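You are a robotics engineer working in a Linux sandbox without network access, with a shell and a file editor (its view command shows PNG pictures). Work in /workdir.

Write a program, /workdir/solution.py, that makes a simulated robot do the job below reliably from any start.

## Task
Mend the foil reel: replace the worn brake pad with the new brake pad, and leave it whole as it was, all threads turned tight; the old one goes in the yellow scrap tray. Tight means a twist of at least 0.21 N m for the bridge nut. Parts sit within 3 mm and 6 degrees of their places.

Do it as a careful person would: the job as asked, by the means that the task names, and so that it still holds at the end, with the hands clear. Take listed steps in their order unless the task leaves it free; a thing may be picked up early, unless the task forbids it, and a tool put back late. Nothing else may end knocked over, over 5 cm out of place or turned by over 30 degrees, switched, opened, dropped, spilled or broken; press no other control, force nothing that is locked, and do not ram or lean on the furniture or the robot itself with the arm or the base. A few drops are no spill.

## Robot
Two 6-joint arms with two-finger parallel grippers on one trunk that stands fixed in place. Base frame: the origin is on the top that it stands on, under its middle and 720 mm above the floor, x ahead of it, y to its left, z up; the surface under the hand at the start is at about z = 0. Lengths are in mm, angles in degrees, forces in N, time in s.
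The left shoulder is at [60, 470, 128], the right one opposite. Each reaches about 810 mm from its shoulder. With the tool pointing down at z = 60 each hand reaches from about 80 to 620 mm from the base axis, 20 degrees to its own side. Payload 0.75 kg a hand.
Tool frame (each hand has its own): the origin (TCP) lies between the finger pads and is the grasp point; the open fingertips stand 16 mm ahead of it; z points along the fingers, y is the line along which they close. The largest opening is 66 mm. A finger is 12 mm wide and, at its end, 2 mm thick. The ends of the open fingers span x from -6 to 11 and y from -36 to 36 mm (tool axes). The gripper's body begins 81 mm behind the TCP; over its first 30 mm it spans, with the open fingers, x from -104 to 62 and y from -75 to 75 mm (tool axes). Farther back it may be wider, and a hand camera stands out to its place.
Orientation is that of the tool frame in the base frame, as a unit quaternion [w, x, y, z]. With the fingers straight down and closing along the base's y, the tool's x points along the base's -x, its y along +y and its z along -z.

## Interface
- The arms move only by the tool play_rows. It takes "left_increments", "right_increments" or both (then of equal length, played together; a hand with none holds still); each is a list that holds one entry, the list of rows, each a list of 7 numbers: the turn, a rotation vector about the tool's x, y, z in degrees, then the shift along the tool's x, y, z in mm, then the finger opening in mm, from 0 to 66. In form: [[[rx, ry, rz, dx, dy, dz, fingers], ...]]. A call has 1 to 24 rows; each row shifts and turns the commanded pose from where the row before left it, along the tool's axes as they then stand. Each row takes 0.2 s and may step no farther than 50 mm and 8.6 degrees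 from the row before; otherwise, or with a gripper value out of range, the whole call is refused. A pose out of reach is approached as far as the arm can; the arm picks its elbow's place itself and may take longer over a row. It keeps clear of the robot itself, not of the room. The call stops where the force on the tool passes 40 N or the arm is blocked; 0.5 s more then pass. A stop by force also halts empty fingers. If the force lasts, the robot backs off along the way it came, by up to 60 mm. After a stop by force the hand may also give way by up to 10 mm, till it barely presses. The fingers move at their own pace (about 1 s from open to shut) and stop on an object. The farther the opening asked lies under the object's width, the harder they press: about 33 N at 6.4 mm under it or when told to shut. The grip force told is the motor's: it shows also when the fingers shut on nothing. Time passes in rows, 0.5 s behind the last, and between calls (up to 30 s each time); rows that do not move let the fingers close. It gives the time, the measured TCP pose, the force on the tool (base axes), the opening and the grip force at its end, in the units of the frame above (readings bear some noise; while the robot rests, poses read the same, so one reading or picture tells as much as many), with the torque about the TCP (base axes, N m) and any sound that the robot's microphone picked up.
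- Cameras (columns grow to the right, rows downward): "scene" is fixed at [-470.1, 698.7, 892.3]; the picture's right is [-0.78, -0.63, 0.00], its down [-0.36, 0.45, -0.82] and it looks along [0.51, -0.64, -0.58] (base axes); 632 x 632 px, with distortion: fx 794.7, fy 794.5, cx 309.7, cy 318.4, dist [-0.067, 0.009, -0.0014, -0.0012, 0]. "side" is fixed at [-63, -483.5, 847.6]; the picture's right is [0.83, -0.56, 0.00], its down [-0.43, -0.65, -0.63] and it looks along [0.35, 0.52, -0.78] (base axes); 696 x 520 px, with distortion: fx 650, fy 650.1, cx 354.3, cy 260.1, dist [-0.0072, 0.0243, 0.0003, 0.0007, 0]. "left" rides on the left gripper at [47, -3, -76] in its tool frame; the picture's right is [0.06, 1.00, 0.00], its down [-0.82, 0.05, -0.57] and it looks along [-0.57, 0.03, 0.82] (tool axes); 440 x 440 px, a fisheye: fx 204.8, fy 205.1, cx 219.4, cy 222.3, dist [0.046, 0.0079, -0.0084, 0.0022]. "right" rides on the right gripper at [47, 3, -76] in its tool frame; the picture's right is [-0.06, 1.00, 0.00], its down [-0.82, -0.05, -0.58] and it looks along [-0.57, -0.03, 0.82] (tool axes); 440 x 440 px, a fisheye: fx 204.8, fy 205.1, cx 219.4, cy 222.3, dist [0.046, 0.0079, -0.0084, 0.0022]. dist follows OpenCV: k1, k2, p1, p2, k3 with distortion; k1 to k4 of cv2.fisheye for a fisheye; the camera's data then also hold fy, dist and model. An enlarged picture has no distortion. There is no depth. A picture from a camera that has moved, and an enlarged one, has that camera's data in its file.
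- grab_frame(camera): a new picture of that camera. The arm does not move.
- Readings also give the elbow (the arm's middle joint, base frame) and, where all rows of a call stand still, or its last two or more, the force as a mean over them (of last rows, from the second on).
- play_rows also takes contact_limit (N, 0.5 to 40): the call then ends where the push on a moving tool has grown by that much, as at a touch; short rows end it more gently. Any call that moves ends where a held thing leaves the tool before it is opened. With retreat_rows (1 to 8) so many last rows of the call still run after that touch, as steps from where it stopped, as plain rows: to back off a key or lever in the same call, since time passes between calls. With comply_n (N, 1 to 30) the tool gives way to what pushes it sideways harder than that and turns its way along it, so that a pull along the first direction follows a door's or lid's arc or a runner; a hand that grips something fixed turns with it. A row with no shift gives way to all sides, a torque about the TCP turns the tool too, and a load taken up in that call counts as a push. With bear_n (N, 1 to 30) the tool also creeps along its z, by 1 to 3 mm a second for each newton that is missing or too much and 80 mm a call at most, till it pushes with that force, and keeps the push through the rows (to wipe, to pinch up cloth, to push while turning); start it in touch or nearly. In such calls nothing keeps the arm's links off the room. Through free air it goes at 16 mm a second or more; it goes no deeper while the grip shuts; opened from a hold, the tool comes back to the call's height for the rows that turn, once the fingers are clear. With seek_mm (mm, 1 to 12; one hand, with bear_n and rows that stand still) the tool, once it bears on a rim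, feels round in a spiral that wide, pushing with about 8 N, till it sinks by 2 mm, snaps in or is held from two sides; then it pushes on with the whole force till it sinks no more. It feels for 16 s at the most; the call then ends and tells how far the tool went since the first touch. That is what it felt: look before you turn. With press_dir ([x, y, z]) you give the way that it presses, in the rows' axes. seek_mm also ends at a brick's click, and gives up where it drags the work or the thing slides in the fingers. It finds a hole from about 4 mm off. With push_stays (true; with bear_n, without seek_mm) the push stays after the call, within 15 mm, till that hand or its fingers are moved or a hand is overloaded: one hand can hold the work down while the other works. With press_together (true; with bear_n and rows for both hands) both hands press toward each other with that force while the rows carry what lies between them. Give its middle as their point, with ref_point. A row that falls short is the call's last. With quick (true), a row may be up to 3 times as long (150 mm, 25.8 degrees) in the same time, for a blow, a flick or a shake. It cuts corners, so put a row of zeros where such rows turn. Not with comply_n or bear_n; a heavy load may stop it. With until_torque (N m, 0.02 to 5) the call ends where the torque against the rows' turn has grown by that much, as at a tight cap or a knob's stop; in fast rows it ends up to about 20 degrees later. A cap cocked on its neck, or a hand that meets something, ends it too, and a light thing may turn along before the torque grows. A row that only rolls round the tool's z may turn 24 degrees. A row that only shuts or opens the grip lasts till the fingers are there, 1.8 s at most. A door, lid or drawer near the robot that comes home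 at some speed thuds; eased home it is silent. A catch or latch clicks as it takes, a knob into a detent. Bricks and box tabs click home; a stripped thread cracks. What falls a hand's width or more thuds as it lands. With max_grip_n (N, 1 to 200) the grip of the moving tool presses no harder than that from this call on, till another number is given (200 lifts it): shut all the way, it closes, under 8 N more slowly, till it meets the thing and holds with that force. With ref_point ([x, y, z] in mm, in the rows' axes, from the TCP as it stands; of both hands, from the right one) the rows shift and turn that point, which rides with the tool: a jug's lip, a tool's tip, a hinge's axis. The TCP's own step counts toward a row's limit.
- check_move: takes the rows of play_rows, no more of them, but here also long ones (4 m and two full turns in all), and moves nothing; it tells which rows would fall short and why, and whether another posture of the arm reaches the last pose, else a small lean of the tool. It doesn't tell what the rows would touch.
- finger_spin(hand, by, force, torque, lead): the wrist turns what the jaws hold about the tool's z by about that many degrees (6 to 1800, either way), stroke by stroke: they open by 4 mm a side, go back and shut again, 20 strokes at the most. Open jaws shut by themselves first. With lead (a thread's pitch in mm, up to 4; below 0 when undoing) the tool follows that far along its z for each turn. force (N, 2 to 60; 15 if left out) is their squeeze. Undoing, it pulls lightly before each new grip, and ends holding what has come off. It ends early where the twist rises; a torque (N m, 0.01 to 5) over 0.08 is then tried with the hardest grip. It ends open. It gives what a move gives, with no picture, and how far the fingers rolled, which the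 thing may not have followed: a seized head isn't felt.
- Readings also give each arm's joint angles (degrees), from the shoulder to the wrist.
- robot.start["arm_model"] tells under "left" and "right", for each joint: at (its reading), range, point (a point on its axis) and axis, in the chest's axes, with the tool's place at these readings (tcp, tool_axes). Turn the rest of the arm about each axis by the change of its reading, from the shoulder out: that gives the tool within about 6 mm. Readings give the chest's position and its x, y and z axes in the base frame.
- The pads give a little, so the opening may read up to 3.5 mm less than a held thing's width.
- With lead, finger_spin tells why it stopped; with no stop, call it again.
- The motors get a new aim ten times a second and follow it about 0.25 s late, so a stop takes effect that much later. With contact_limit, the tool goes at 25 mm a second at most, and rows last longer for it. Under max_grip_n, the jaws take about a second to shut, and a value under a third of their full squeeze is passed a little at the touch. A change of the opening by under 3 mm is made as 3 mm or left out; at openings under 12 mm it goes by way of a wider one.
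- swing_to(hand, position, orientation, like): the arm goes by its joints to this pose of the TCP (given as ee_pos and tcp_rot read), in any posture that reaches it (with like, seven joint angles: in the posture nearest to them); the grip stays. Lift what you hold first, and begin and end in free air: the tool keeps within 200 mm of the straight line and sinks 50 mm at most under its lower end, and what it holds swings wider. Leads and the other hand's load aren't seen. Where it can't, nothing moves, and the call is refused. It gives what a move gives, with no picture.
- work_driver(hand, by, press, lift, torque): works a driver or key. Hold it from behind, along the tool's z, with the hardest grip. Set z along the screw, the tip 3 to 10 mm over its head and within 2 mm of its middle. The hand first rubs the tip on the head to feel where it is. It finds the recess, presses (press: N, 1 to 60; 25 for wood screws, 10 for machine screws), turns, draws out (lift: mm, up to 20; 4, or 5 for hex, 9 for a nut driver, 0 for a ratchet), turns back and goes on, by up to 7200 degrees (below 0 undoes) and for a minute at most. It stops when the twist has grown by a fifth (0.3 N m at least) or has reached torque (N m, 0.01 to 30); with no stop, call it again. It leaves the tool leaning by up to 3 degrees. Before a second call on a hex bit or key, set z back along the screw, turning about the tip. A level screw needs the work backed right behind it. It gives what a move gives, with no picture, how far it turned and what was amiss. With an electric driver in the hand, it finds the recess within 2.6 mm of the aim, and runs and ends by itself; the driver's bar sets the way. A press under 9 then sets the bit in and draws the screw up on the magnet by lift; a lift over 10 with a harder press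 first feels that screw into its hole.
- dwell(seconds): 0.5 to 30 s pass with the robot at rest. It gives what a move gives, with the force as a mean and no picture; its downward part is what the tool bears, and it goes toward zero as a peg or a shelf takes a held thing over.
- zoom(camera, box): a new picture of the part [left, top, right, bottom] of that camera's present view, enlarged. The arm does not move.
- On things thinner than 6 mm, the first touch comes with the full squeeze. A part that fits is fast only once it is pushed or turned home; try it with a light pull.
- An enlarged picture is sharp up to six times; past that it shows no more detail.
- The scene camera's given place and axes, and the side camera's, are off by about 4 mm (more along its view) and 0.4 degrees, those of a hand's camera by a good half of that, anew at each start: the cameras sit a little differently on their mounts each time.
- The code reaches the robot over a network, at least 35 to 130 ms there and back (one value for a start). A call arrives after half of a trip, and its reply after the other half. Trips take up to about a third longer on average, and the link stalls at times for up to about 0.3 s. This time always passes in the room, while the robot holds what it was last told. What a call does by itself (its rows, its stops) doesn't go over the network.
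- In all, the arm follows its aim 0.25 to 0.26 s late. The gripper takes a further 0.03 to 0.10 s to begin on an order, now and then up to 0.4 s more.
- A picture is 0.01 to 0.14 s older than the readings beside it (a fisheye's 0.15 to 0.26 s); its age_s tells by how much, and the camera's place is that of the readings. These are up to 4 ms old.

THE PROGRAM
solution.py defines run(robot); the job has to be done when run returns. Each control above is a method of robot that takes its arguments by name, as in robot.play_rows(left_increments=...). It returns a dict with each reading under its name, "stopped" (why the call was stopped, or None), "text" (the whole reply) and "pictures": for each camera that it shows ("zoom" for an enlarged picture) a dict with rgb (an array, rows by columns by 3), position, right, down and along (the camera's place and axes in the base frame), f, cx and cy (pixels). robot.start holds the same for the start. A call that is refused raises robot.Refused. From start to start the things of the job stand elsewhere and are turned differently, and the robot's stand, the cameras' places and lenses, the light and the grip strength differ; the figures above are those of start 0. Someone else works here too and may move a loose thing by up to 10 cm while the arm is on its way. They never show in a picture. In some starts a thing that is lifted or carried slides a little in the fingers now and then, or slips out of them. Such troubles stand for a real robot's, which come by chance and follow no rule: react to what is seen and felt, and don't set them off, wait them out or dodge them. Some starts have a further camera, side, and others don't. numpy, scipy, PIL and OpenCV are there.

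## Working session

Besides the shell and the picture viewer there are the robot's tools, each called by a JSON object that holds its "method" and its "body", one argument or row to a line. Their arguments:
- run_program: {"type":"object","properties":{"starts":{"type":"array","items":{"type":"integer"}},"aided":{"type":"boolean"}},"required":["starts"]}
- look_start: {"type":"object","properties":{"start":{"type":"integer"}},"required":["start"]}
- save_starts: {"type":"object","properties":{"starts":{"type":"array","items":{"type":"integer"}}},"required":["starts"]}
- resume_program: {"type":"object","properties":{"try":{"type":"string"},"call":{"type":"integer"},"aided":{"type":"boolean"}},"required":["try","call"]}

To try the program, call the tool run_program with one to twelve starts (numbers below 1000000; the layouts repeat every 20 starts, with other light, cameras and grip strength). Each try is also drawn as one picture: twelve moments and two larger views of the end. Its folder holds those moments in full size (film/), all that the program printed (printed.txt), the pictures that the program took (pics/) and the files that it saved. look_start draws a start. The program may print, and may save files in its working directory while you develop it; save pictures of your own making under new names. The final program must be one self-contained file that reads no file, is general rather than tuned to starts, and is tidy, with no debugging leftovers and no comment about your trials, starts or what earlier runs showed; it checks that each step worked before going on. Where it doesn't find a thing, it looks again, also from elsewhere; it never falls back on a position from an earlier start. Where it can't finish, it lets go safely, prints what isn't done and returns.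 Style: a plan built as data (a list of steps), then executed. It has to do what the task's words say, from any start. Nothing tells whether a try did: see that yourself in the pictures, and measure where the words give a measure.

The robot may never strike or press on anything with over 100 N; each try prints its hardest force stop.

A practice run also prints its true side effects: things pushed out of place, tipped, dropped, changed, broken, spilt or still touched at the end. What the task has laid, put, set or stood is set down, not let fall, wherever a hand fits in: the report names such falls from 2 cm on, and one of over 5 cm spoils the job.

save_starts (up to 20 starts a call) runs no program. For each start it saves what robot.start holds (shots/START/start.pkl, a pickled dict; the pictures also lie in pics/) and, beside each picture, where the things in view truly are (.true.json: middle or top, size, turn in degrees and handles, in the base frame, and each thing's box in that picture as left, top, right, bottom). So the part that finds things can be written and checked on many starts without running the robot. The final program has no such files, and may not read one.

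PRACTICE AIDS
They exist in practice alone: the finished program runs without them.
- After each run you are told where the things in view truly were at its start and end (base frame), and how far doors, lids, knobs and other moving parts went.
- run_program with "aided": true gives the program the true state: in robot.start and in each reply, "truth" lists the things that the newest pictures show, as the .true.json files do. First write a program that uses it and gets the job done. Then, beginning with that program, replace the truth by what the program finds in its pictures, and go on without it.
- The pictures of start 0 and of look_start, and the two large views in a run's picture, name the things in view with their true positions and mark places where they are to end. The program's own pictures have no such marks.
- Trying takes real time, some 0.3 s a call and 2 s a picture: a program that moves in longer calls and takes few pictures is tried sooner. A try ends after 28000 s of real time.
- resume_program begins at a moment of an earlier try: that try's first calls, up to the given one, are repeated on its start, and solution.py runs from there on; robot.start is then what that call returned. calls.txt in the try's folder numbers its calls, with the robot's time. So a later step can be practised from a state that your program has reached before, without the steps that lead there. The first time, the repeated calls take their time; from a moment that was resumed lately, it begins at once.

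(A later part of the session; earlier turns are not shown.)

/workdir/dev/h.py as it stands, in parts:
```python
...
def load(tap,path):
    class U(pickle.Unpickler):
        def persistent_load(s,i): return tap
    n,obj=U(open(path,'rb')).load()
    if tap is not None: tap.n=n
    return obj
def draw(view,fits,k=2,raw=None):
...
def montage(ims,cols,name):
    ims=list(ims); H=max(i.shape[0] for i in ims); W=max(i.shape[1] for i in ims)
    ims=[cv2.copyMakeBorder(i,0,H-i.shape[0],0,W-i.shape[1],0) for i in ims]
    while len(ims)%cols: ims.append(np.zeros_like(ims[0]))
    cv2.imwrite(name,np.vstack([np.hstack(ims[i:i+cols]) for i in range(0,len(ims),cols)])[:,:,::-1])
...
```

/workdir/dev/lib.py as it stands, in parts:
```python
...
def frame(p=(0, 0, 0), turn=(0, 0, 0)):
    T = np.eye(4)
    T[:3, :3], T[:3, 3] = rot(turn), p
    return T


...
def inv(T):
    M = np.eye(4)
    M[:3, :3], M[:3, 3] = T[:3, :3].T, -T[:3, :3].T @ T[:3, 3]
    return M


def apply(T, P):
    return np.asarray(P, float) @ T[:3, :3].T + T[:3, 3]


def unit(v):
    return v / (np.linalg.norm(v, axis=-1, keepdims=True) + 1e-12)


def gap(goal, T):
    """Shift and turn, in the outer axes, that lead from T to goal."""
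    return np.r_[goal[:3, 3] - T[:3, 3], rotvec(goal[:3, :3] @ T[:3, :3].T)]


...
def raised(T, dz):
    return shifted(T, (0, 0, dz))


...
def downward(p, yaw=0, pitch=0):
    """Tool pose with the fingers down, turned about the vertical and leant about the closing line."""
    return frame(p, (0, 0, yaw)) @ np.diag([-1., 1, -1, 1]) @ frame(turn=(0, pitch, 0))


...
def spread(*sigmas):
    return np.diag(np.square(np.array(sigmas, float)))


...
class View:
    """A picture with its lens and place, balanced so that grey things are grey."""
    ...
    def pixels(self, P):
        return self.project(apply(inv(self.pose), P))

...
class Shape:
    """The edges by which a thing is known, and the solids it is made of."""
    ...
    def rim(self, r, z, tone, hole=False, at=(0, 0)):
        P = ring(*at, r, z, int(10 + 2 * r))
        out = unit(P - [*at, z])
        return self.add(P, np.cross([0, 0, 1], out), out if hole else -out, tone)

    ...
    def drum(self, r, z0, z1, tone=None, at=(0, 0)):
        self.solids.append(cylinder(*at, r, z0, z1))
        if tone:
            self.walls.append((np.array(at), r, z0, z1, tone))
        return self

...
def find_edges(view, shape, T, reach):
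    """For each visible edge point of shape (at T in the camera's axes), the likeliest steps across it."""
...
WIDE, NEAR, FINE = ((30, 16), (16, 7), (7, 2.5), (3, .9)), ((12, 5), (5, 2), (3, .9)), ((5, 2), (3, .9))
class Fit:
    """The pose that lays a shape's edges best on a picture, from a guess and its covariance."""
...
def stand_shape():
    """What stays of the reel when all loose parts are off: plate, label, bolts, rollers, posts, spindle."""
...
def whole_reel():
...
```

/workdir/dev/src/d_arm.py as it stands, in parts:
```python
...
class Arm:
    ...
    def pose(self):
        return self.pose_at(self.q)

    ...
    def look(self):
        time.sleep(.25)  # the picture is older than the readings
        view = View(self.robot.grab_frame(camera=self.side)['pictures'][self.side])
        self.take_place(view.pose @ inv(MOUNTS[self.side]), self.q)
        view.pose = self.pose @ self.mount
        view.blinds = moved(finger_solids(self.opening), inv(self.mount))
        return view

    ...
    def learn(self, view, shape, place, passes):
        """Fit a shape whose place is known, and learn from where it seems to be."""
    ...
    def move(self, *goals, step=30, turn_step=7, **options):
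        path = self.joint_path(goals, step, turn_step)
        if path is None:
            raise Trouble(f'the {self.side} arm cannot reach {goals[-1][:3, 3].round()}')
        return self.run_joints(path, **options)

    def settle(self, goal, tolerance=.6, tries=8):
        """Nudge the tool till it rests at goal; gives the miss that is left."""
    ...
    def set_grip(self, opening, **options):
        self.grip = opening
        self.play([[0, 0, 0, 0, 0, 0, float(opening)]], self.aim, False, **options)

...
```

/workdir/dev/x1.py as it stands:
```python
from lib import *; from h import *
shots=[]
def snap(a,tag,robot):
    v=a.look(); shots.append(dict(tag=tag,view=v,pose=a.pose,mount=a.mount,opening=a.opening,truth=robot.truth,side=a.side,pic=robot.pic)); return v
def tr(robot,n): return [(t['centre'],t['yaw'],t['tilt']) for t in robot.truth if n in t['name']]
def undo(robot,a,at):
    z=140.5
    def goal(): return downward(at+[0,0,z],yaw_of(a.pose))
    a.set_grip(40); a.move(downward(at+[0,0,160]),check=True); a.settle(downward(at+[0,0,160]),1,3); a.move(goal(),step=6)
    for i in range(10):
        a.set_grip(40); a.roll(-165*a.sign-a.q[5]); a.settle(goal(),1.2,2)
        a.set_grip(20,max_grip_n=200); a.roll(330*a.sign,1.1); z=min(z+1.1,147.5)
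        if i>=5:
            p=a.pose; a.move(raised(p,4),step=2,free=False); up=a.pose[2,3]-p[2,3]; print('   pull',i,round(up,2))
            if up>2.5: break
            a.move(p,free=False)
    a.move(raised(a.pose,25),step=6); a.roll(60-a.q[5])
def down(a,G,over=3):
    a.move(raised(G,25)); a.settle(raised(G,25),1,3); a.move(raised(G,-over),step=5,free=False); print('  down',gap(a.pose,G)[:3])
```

View /workdir/runs/020_start6/h0.png

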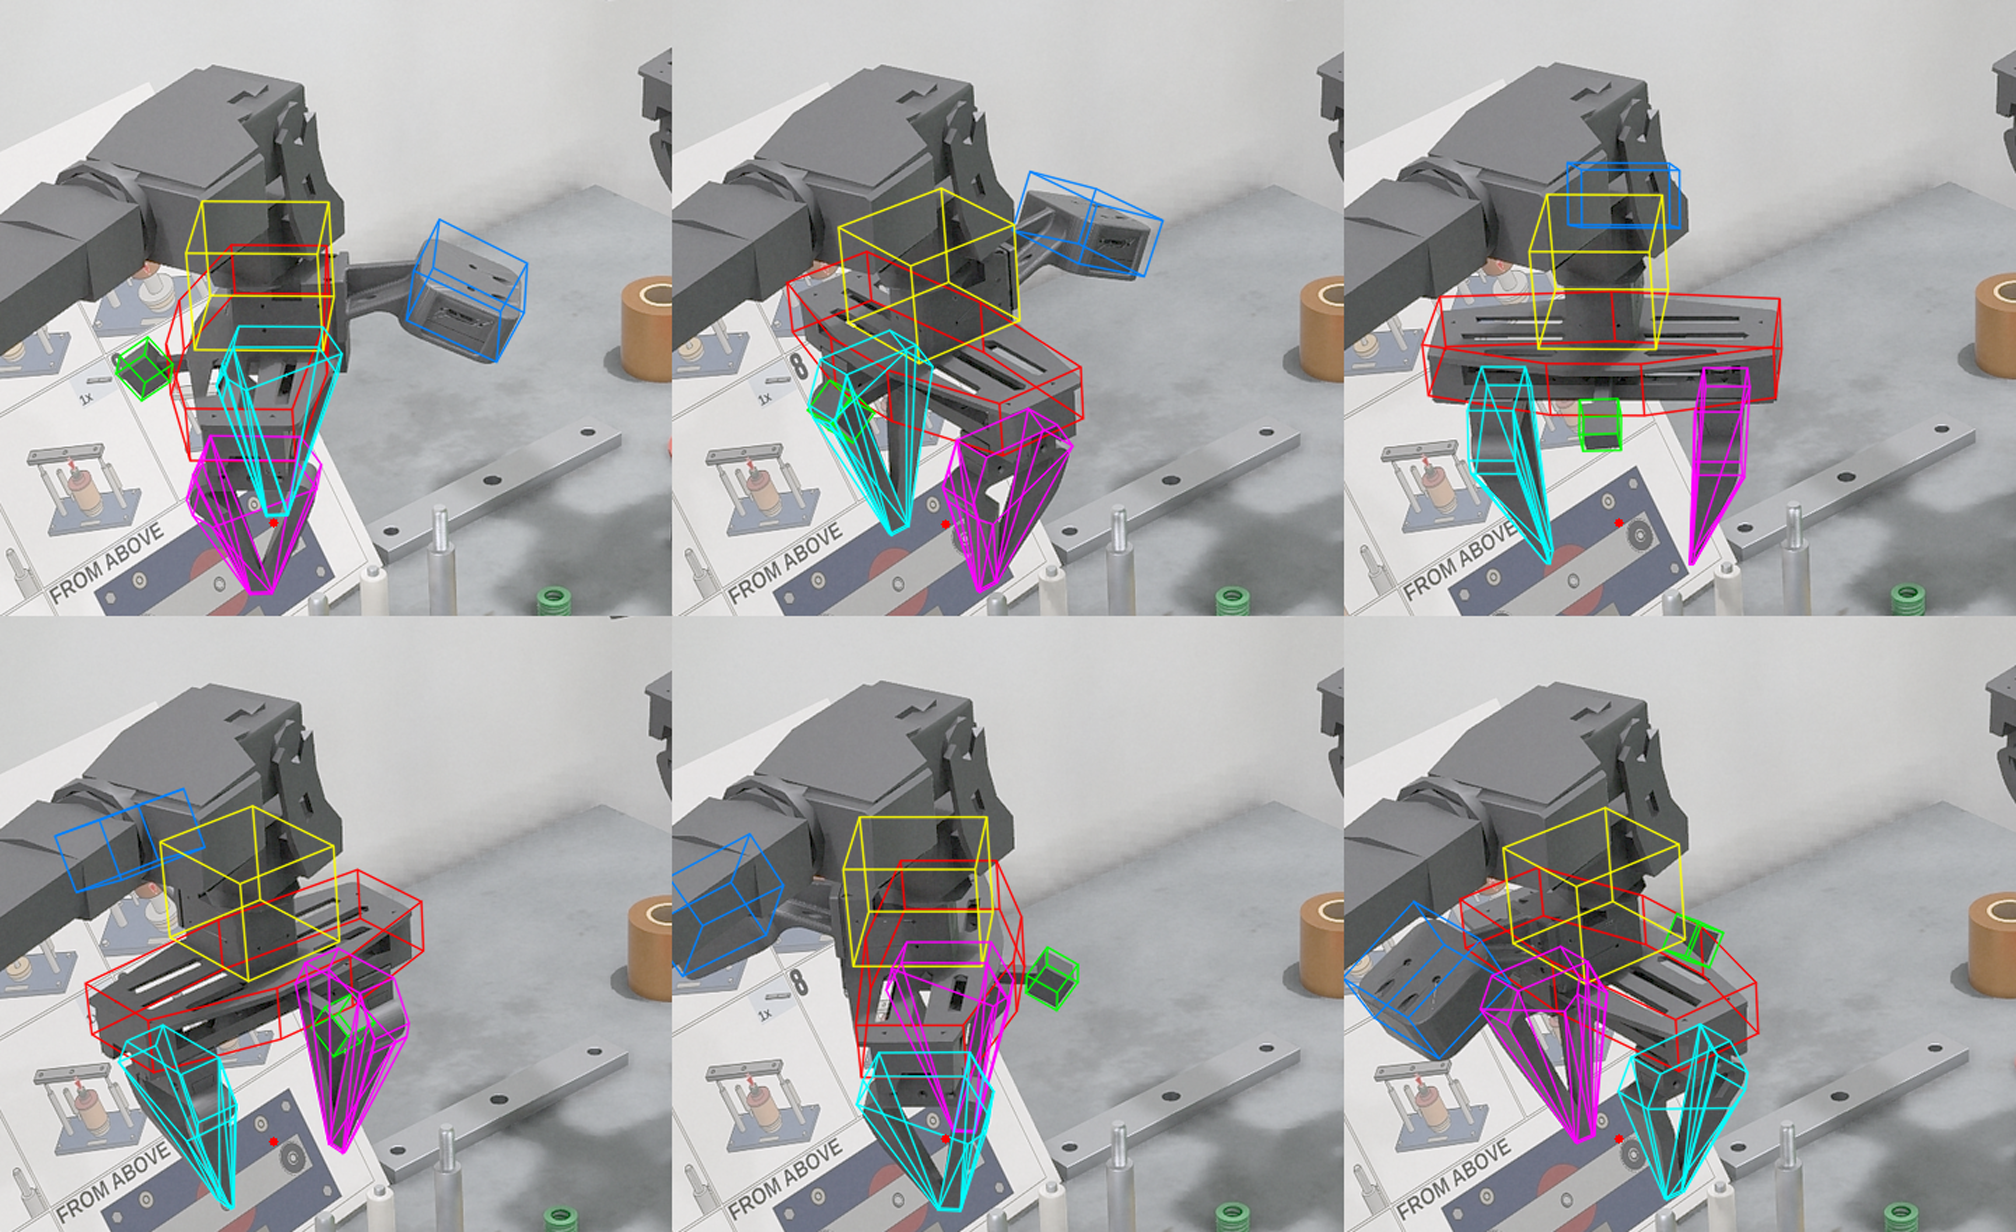

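```bash
cd /workdir; cat > solution.py <<'E'
import sys,re; sys.path.insert(0,'/workdir/dev')
from x1 import *
def run(robot):
    robot=Tap(robot); A,W=load(robot,'/workdir/runs/018_start6/ck_stack.pkl'); c=W[:3,3]; S=stand_shape()
    a=A['left']; a.set_grip(58); top=c+[0,0,121]
    a.move(downward(c+[0,0,160],-62)); f=a.learn(a.look(),S,W,FINE)
    a.move(downward(c+[0,0,62],-62),step=10)
    for off in (0,-8,-14,-20,-26,-32,-38,8,14,20,26,32,40,48):
        G=downward(c+[0,0,26],-62)@frame((-off,0,0)); H=raised(G,34)
        a.move(raised(a.pose,60-a.pose[2,3]),H,step=8); a.settle(H,.7,3)
        ok=a.move(G,step=2,free=False); print(off,ok,'spindle top in tool',apply(inv(a.pose),top),'tcp z',a.pose[2,3].round(1),a.reply['left_force'])
E
```

```text
(no output)
```

{"method": "resume_program", "body": {
  "try": "runs/018_start6",
  "call": 334,
  "aided": true
}}

```text
start 6: the program ran to its end; ended at 535 s after 65 calls; force stops 4, the hardest at 50 N; side effects: none; picture: runs/021_start6/film.png
truly, at the start (base frame, mm): new brake pad middle [230.0, 193.0, 5.0], turned 107.0 degrees; reel hub middle [230.0, 0.0, 54.0], turned -90.0 degrees; narrow foil roll middle [230.0, 0.0, 57.0], turned -90.0 degrees; reel flange middle [230.0, 0.0, 89.0], turned -90.0 degrees; brake spring middle [230.0, 0.0, 104.0], turned -90.0 degrees; bridge bar middle [230.0, 0.0, 117.0], turned -90.0 degrees; bridge nut middle [230.0, 80.0, 129.0], turned -90.0 degrees; bridge nut middle [230.0, -80.0, 129.0], turned -90.0 degrees; worn brake pad middle [230.0, 0.0, 23.0], turned -90.0 degrees; yellow scrap tray top [123.0, -226.0, 4.0], turned -109.0 degrees; leaflet middle [420.0, 75.0, 133.0], turned -80.0 degrees; yellow scrap tray middle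 [123.0, -226.0, 14.0], turned -109.0 degrees
truly, at the end (base frame, mm): new brake pad middle [230.0, 193.0, 5.0], turned 107.0 degrees; reel hub middle [309.0, 400.0, 27.0], turned -89.0 degrees; narrow foil roll middle [419.0, -439.0, 25.0], turned -89.0 degrees; reel flange middle [318.0, -383.0, 7.0], turned -90.0 degrees; brake spring middle [260.0, -187.0, 8.0], turned -89.0 degrees; bridge bar middle [379.0, -251.0, 5.0], turned -90.0 degrees; bridge nut middle [151.0, 299.0, 7.0], turned -47.0 degrees; bridge nut middle [259.0, -301.0, 7.0], turned -168.0 degrees; worn brake pad middle [230.0, 0.0, 23.0], turned -89.0 degrees; yellow scrap tray top [123.0, -226.0, 4.0], turned -109.0 degrees; leaflet middle [420.0, 75.0, 133.0], turned -80.0 degrees; yellow scrap tray middle [123.0, -226.0, 14.0], turned -109.0 degrees
0 True spindle top in tool [  1.83  -1.45 -76.73] tcp z 44.3 [-1.3, 8.0, 20.7]
-8 True spindle top in tool [ -6.37   0.24 -74.2 ] tcp z 46.6 [-2.5, 5.6, 21.3]
-14 True spindle top in tool [-15.58  -0.06 -73.48] tcp z 47.1 [-3.9, 11.3, 21.0]
-20 True spindle top in tool [-16.32   0.53 -73.6 ] tcp z 46.8 [-2.5, 7.0, 24.9]
-26 True spindle top in tool [-24.04   0.03 -85.87] tcp z 34.7 [-0.8, 4.3, 12.0]
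-32 True spindle top in tool [-31.44  -0.04 -85.46] tcp z 35.2 [0.0, 2.1, 11.1]
-38 True spindle top in tool [-35.94  -0.14 -85.85] tcp z 34.8 [4.9, -10.1, 12.1]
8 True spindle top in tool [ 10.1    1.33 -73.77] tcp z 47.5 [-1.5, 8.1, 21.9]
14 True spindle top in tool [ 13.41  -0.   -73.81] tcp z 47.4 [-4.4, 7.3, 24.2]
20 True spindle top in tool [ 22.86   0.05 -83.76] tcp z 37.6 [-0.6, 1.7, 16.1]
26 True spindle top in tool [ 26.88  -0.48 -83.29] tcp z 37.9 [-0.7, 1.6, 14.5]
32 True spindle top in tool [ 34.06   0.22 -82.99] tcp z 38.5 [2.1, -2.1, 15.6]
40 False spindle top in tool [ 38.6    0.24 -59.74] tcp z 61.8 [-2.2, 6.2, -0.8]
48 False spindle top in tool [ 38.79  -0.35 -57.47] tcp z 62.4 [-1.8, 7.3, -1.3]
```

```bash
cd /workdir; cat > dev/pm.py <<'E'
import sys; sys.path.insert(0,'/workdir/dev')
from x1 import *
S=pickle.load(open('/workdir/runs/018_start6/shots.pkl','rb'))+pickle.load(open('/workdir/runs/017_start6/shots.pkl','rb'))
RIMS={'spring':[(9.5,15,'green',0),(9.5,0,'green',0),(5.5,15,'green',1)],
'flange':[(29,4,'red',0),(14,14,'any',0),(14,4,'any',0),(5.75,14,'red',1)],
'roll':[(27,50,'warm',0),(27,0,'warm',0),(12.8,50,'light',1),(15,50,'dark',1)],
'hub':[(29,5,'any',0),(12,52,'any',0),(5.75,53,'light',1)],
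'nut':[(13.7,13,'dark',0),(13.7,0,'dark',0),(4.2,13,'light',1)]}
DR={'spring':[(9.5,0,15)],'flange':[(29,0,4),(14,4,14)],'roll':[(27,0,50)],'hub':[(29,0,5),(12,5,52)],'nut':[(13.5,0,13)]}
def mk(n,sel=None):
    s=Shape()
    for i,(r,z,t,h) in enumerate(RIMS[n]):
        if sel is None or i==sel: s.rim(r,z,t,h)
    for r,a,b in DR[n]: s.drum(r,a,b)
    return s
H={'spring':15,'flange':14,'roll':50,'hub':53,'nut':13}
ims=[]
for n in RIMS:
    res=[[] for _ in RIMS[n]]
    for s in S:
        if not s['tag'].startswith(n) or s['tag'].endswith('far'): continue
        v=s['view']; t=[t for t in s['truth'] if n in t['name']]
        if not t: continue
        t=min(t,key=lambda t:np.linalg.norm(t['centre']-s['pose'][:3,3])); P=frame(np.array(t['centre'])-[0,0,H[n]/2])
        f=Fit(v,mk(n),P,spread(3,3,.7,.7,.7,.01),WIDE[1:]); o=[]
        for i in range(len(RIMS[n])):
            e=find_edges(v,mk(n,i),inv(v.pose)@f.pose,2.5)
            if e is None: o.append(np.nan); continue
            Pp,uv,nrm,w,st,off=e; out=unit(Pp*[1,1,0]); k=np.sum((v.pixels(apply(f.pose,Pp+.1*out))-uv)*nrm,1)*10
            ok=st[:,0]>.4; o.append(np.median(off[ok,0]/k[ok]) if ok.sum()>4 else np.nan)
        print(s['tag'].ljust(14),round(f.support,2),f.count,gap(f.pose,P),np.array(o))
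        im=draw(v,[f],3); u=(v.pixels(apply(f.pose,[0,0,H[n]*.7]))*3).astype(int); ims.append(cv2.getRectSubPix(im,(300,300),tuple(map(float,u))))
montage(ims,7,'/workdir/pics/pm.png')
E
python dev/pm.py
```

```text
spring on      0.68 65 [ 0.3   0.26 -0.23  0.02 -0.08 -0.  ] [-0.17 -0.13  0.23]
spring open    0.61 65 [ 0.43  0.07 -0.58 -0.02 -0.06 -0.  ] [-0.17 -0.07  0.12]
spring held    0.65 51 [ 0.96  0.68  0.   -0.11  0.16  0.  ] [-0.17  0.08  0.04]
spring held2   0.6 51 [ 1.54  0.22 -0.04  0.09 -0.11 -0.  ] [-0.05 -0.06  0.02]
spring down    0.75 65 [ 1.   -0.63  0.02 -0.08  0.29  0.  ] [ 0.02 -0.04  0.04]
spring table   0.78 65 [ 0.72 -0.11 -0.41  0.04  0.01  0.  ] [-0.11 -0.2  -0.19]
flange on      0.74 145 [-0.15  0.43 -0.22 -0.28  0.19  0.  ] [ 0.01 -0.01 -1.27  0.07]
flange open    0.66 129 [-0.01 -0.73 -0.39  0.07 -0.19 -0.  ] [-0.02 -0.11 -0.21  0.23]
flange held    0.76 109 [-0.22  0.09 -0.19 -0.12 -0.14 -0.  ] [ 0.01 -0.51 -0.19 -0.02]
flange held2   0.76 109 [ 2.22  0.84  1.9   0.41 -0.84  0.  ] [ 0.15 -0.41 -0.17 -0.17]
flange down    0.73 128 [ 1.1  -0.52  2.31  0.   -0.47 -0.  ] [ 0.12 -0.05 -0.1  -0.27]
flange table   0.8 142 [ 0.99  0.25  1.4  -0.12 -0.5  -0.  ] [ 0.22 -0.11 -0.14 -0.31]
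roll on        0.75 160 [-2.41  0.36  0.18  0.29  2.69  0.  ] [-0.01  0.64 -0.32  0.07]
roll open      0.66 161 [-2.18 -0.03  0.05  0.22  2.43 -0.  ] [-0.03  0.32 -0.27  0.11]
roll held      0.72 161 [ 0.01 -0.18 -0.53 -0.39  0.14  0.  ] [ 0.02  0.05 -0.24  0.08]
roll held2     0.66 160 [ 2.13  0.8   1.64  0.47  0.41 -0.  ] [ 0.07  0.05 -0.2  -0.  ]
roll down      0.68 161 [ 2.03 -1.29  1.84 -0.08 -0.33  0.  ] [ 0.1  -0.04 -0.19  0.04]
roll table     0.75 162 [ 2.18 -0.99  1.44 -0.04 -0.43 -0.  ] [ 0.13  0.02 -0.25  0.06]
hub on         0.74 123 [-0.32 -0.64 -0.06 -0.07 -0.14 -0.  ] [ 0.04 -0.3   0.38]
hub open       0.68 100 [ 0.53  0.19 -0.88  0.05 -0.33 -0.  ] [ 0.05 -0.19  0.29]
hub held       0.77 91 [-0.12 -0.03 -0.32  0.12 -0.04  0.  ] [ 0.01  0.05 -0.24]
hub held2      0.78 92 [ 0.47 -1.35  1.2  -1.34 -0.37  0.  ] [ 0.12  0.1  -0.13]
hub down       0.8 98 [ 0.78  0.15  1.4  -0.15 -0.13  0.  ] [ 0.19  0.02 -0.27]
hub table      0.81 112 [ 0.54 -0.37  1.19 -0.12 -0.16  0.  ] [ 0.18  0.   -0.08]
nut on         0.6 73 [ 0.16 -0.07 -0.75  0.22  0.28 -0.  ] [-0.23 -0.07  0.86]
nut held       0.6 61 [ 0.03 -0.65 -1.15  0.38  0.45 -0.  ] [-0.29 -0.04 -0.29]
nut down       0.59 73 [ 1.2   0.16  0.05 -0.13 -0.2   0.  ] [ 0.02 -0.2   0.18]
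nut table      0.75 73 [ 0.27 -0.24  0.18 -0.01 -0.3   0.  ] [ 0.06 -0.13  0.29]
nut on         0.63 73 [ 0.16 -0.02 -0.61  0.02 -0.01 -0.  ] [ 0.01 -0.18  0.77]
nut held       0.66 61 [ 0.82  0.19 -1.08  0.3   0.4  -0.  ] [-0.27 -0.11 -0.29]
nut down       0.65 73 [ 1.59 -0.38  0.18 -0.38 -0.27  0.  ] [-0.02 -0.17  0.14]
nut table      0.73 73 [ 1.5   0.25  0.05 -0.03 -0.34 -0.  ] [ 0.06 -0.23  0.12]
```

View /workdir/pics/pm.png

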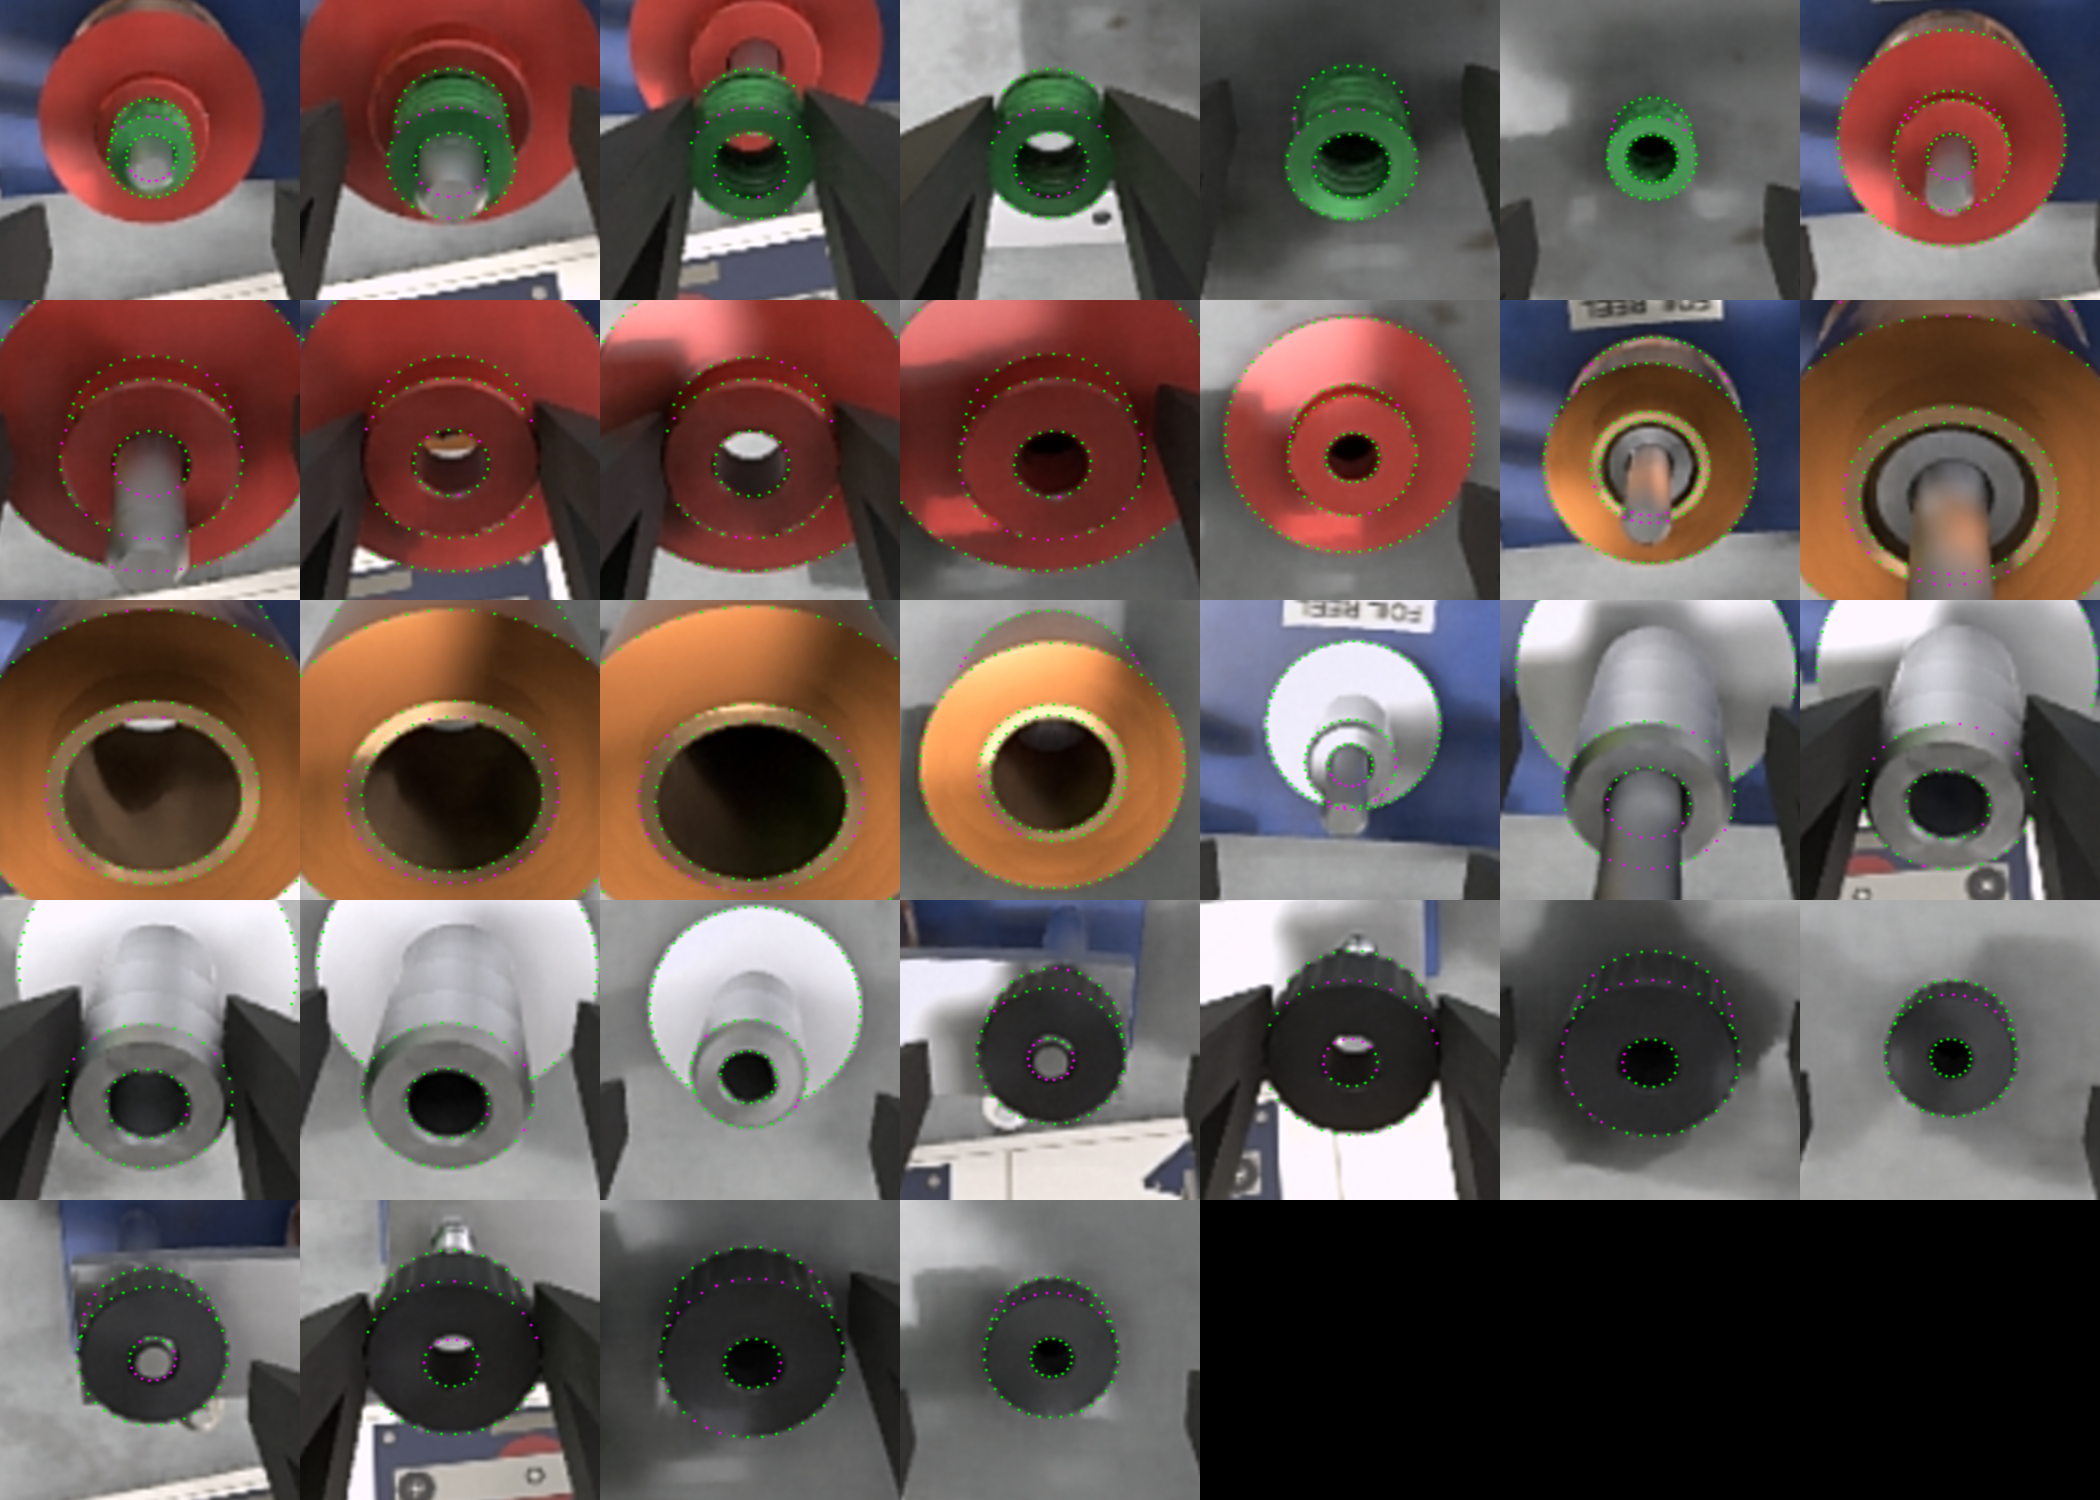

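```bash
cd /workdir; cat > dev/lf.py <<'E'
import sys,glob; sys.path.insert(0,'/workdir/dev')
from x1 import *
def truth(s):
    d={}
    for f in glob.glob(f'/workdir/shots/{s}/**/*.true.json',recursive=True):
        t=json.load(open(f)); t=t if isinstance(t,list) else t.get('things',t)
        for o in t:
            if 'centre' in o or o['name'] not in d: d[o['name']]=o
    return d
def tpose(o,dy=90):
    c=o.get('centre',o.get('top')); return frame([c[0],c[1],0],(0,0,o['yaw']+dy))
def start(s): return pickle.load(open(f'/workdir/shots/{s}/start.pkl','rb'))
if __name__=='__main__':
    ims=[]
    for s,cam in ((0,'side'),(6,'side'),(5,'scene'),(17,'side'),(3,'scene'),(19,'side')):
        v=View(start(s)['pictures'][cam]); d=truth(s)
        f=Fit(v,whole_reel(),tpose(d['bridge bar']),spread(8,8,8,.4,.4,.4),WIDE); v.pose=tpose(d['bridge bar'])@inv(f.pose)@v.pose
        T=tpose(d['leaflet']); im=np.clip(v.rgb,0,255).astype(np.uint8).copy(); print(s,f.support)
        for y in (-210,210):
            for x,z,c in ((-96.5,0,(255,0,0)),(96.5,0,(0,255,0)),(0,265,(0,0,255)),(40,265,(255,0,255))): cv2.circle(im,tuple(int(x) for x in v.pixels(apply(T,[x,y,z]))),3,c,-1)
        ims.append(im)
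    montage(ims,3,'/workdir/pics/lf.png')
E
python dev/lf.py
```

```text
0 0.7345067161225708
6 0.6658726535380451
5 0.6825870690647912
17 0.6734523379006885
3 0.7031071232656114
19 0.6752309842474612
```

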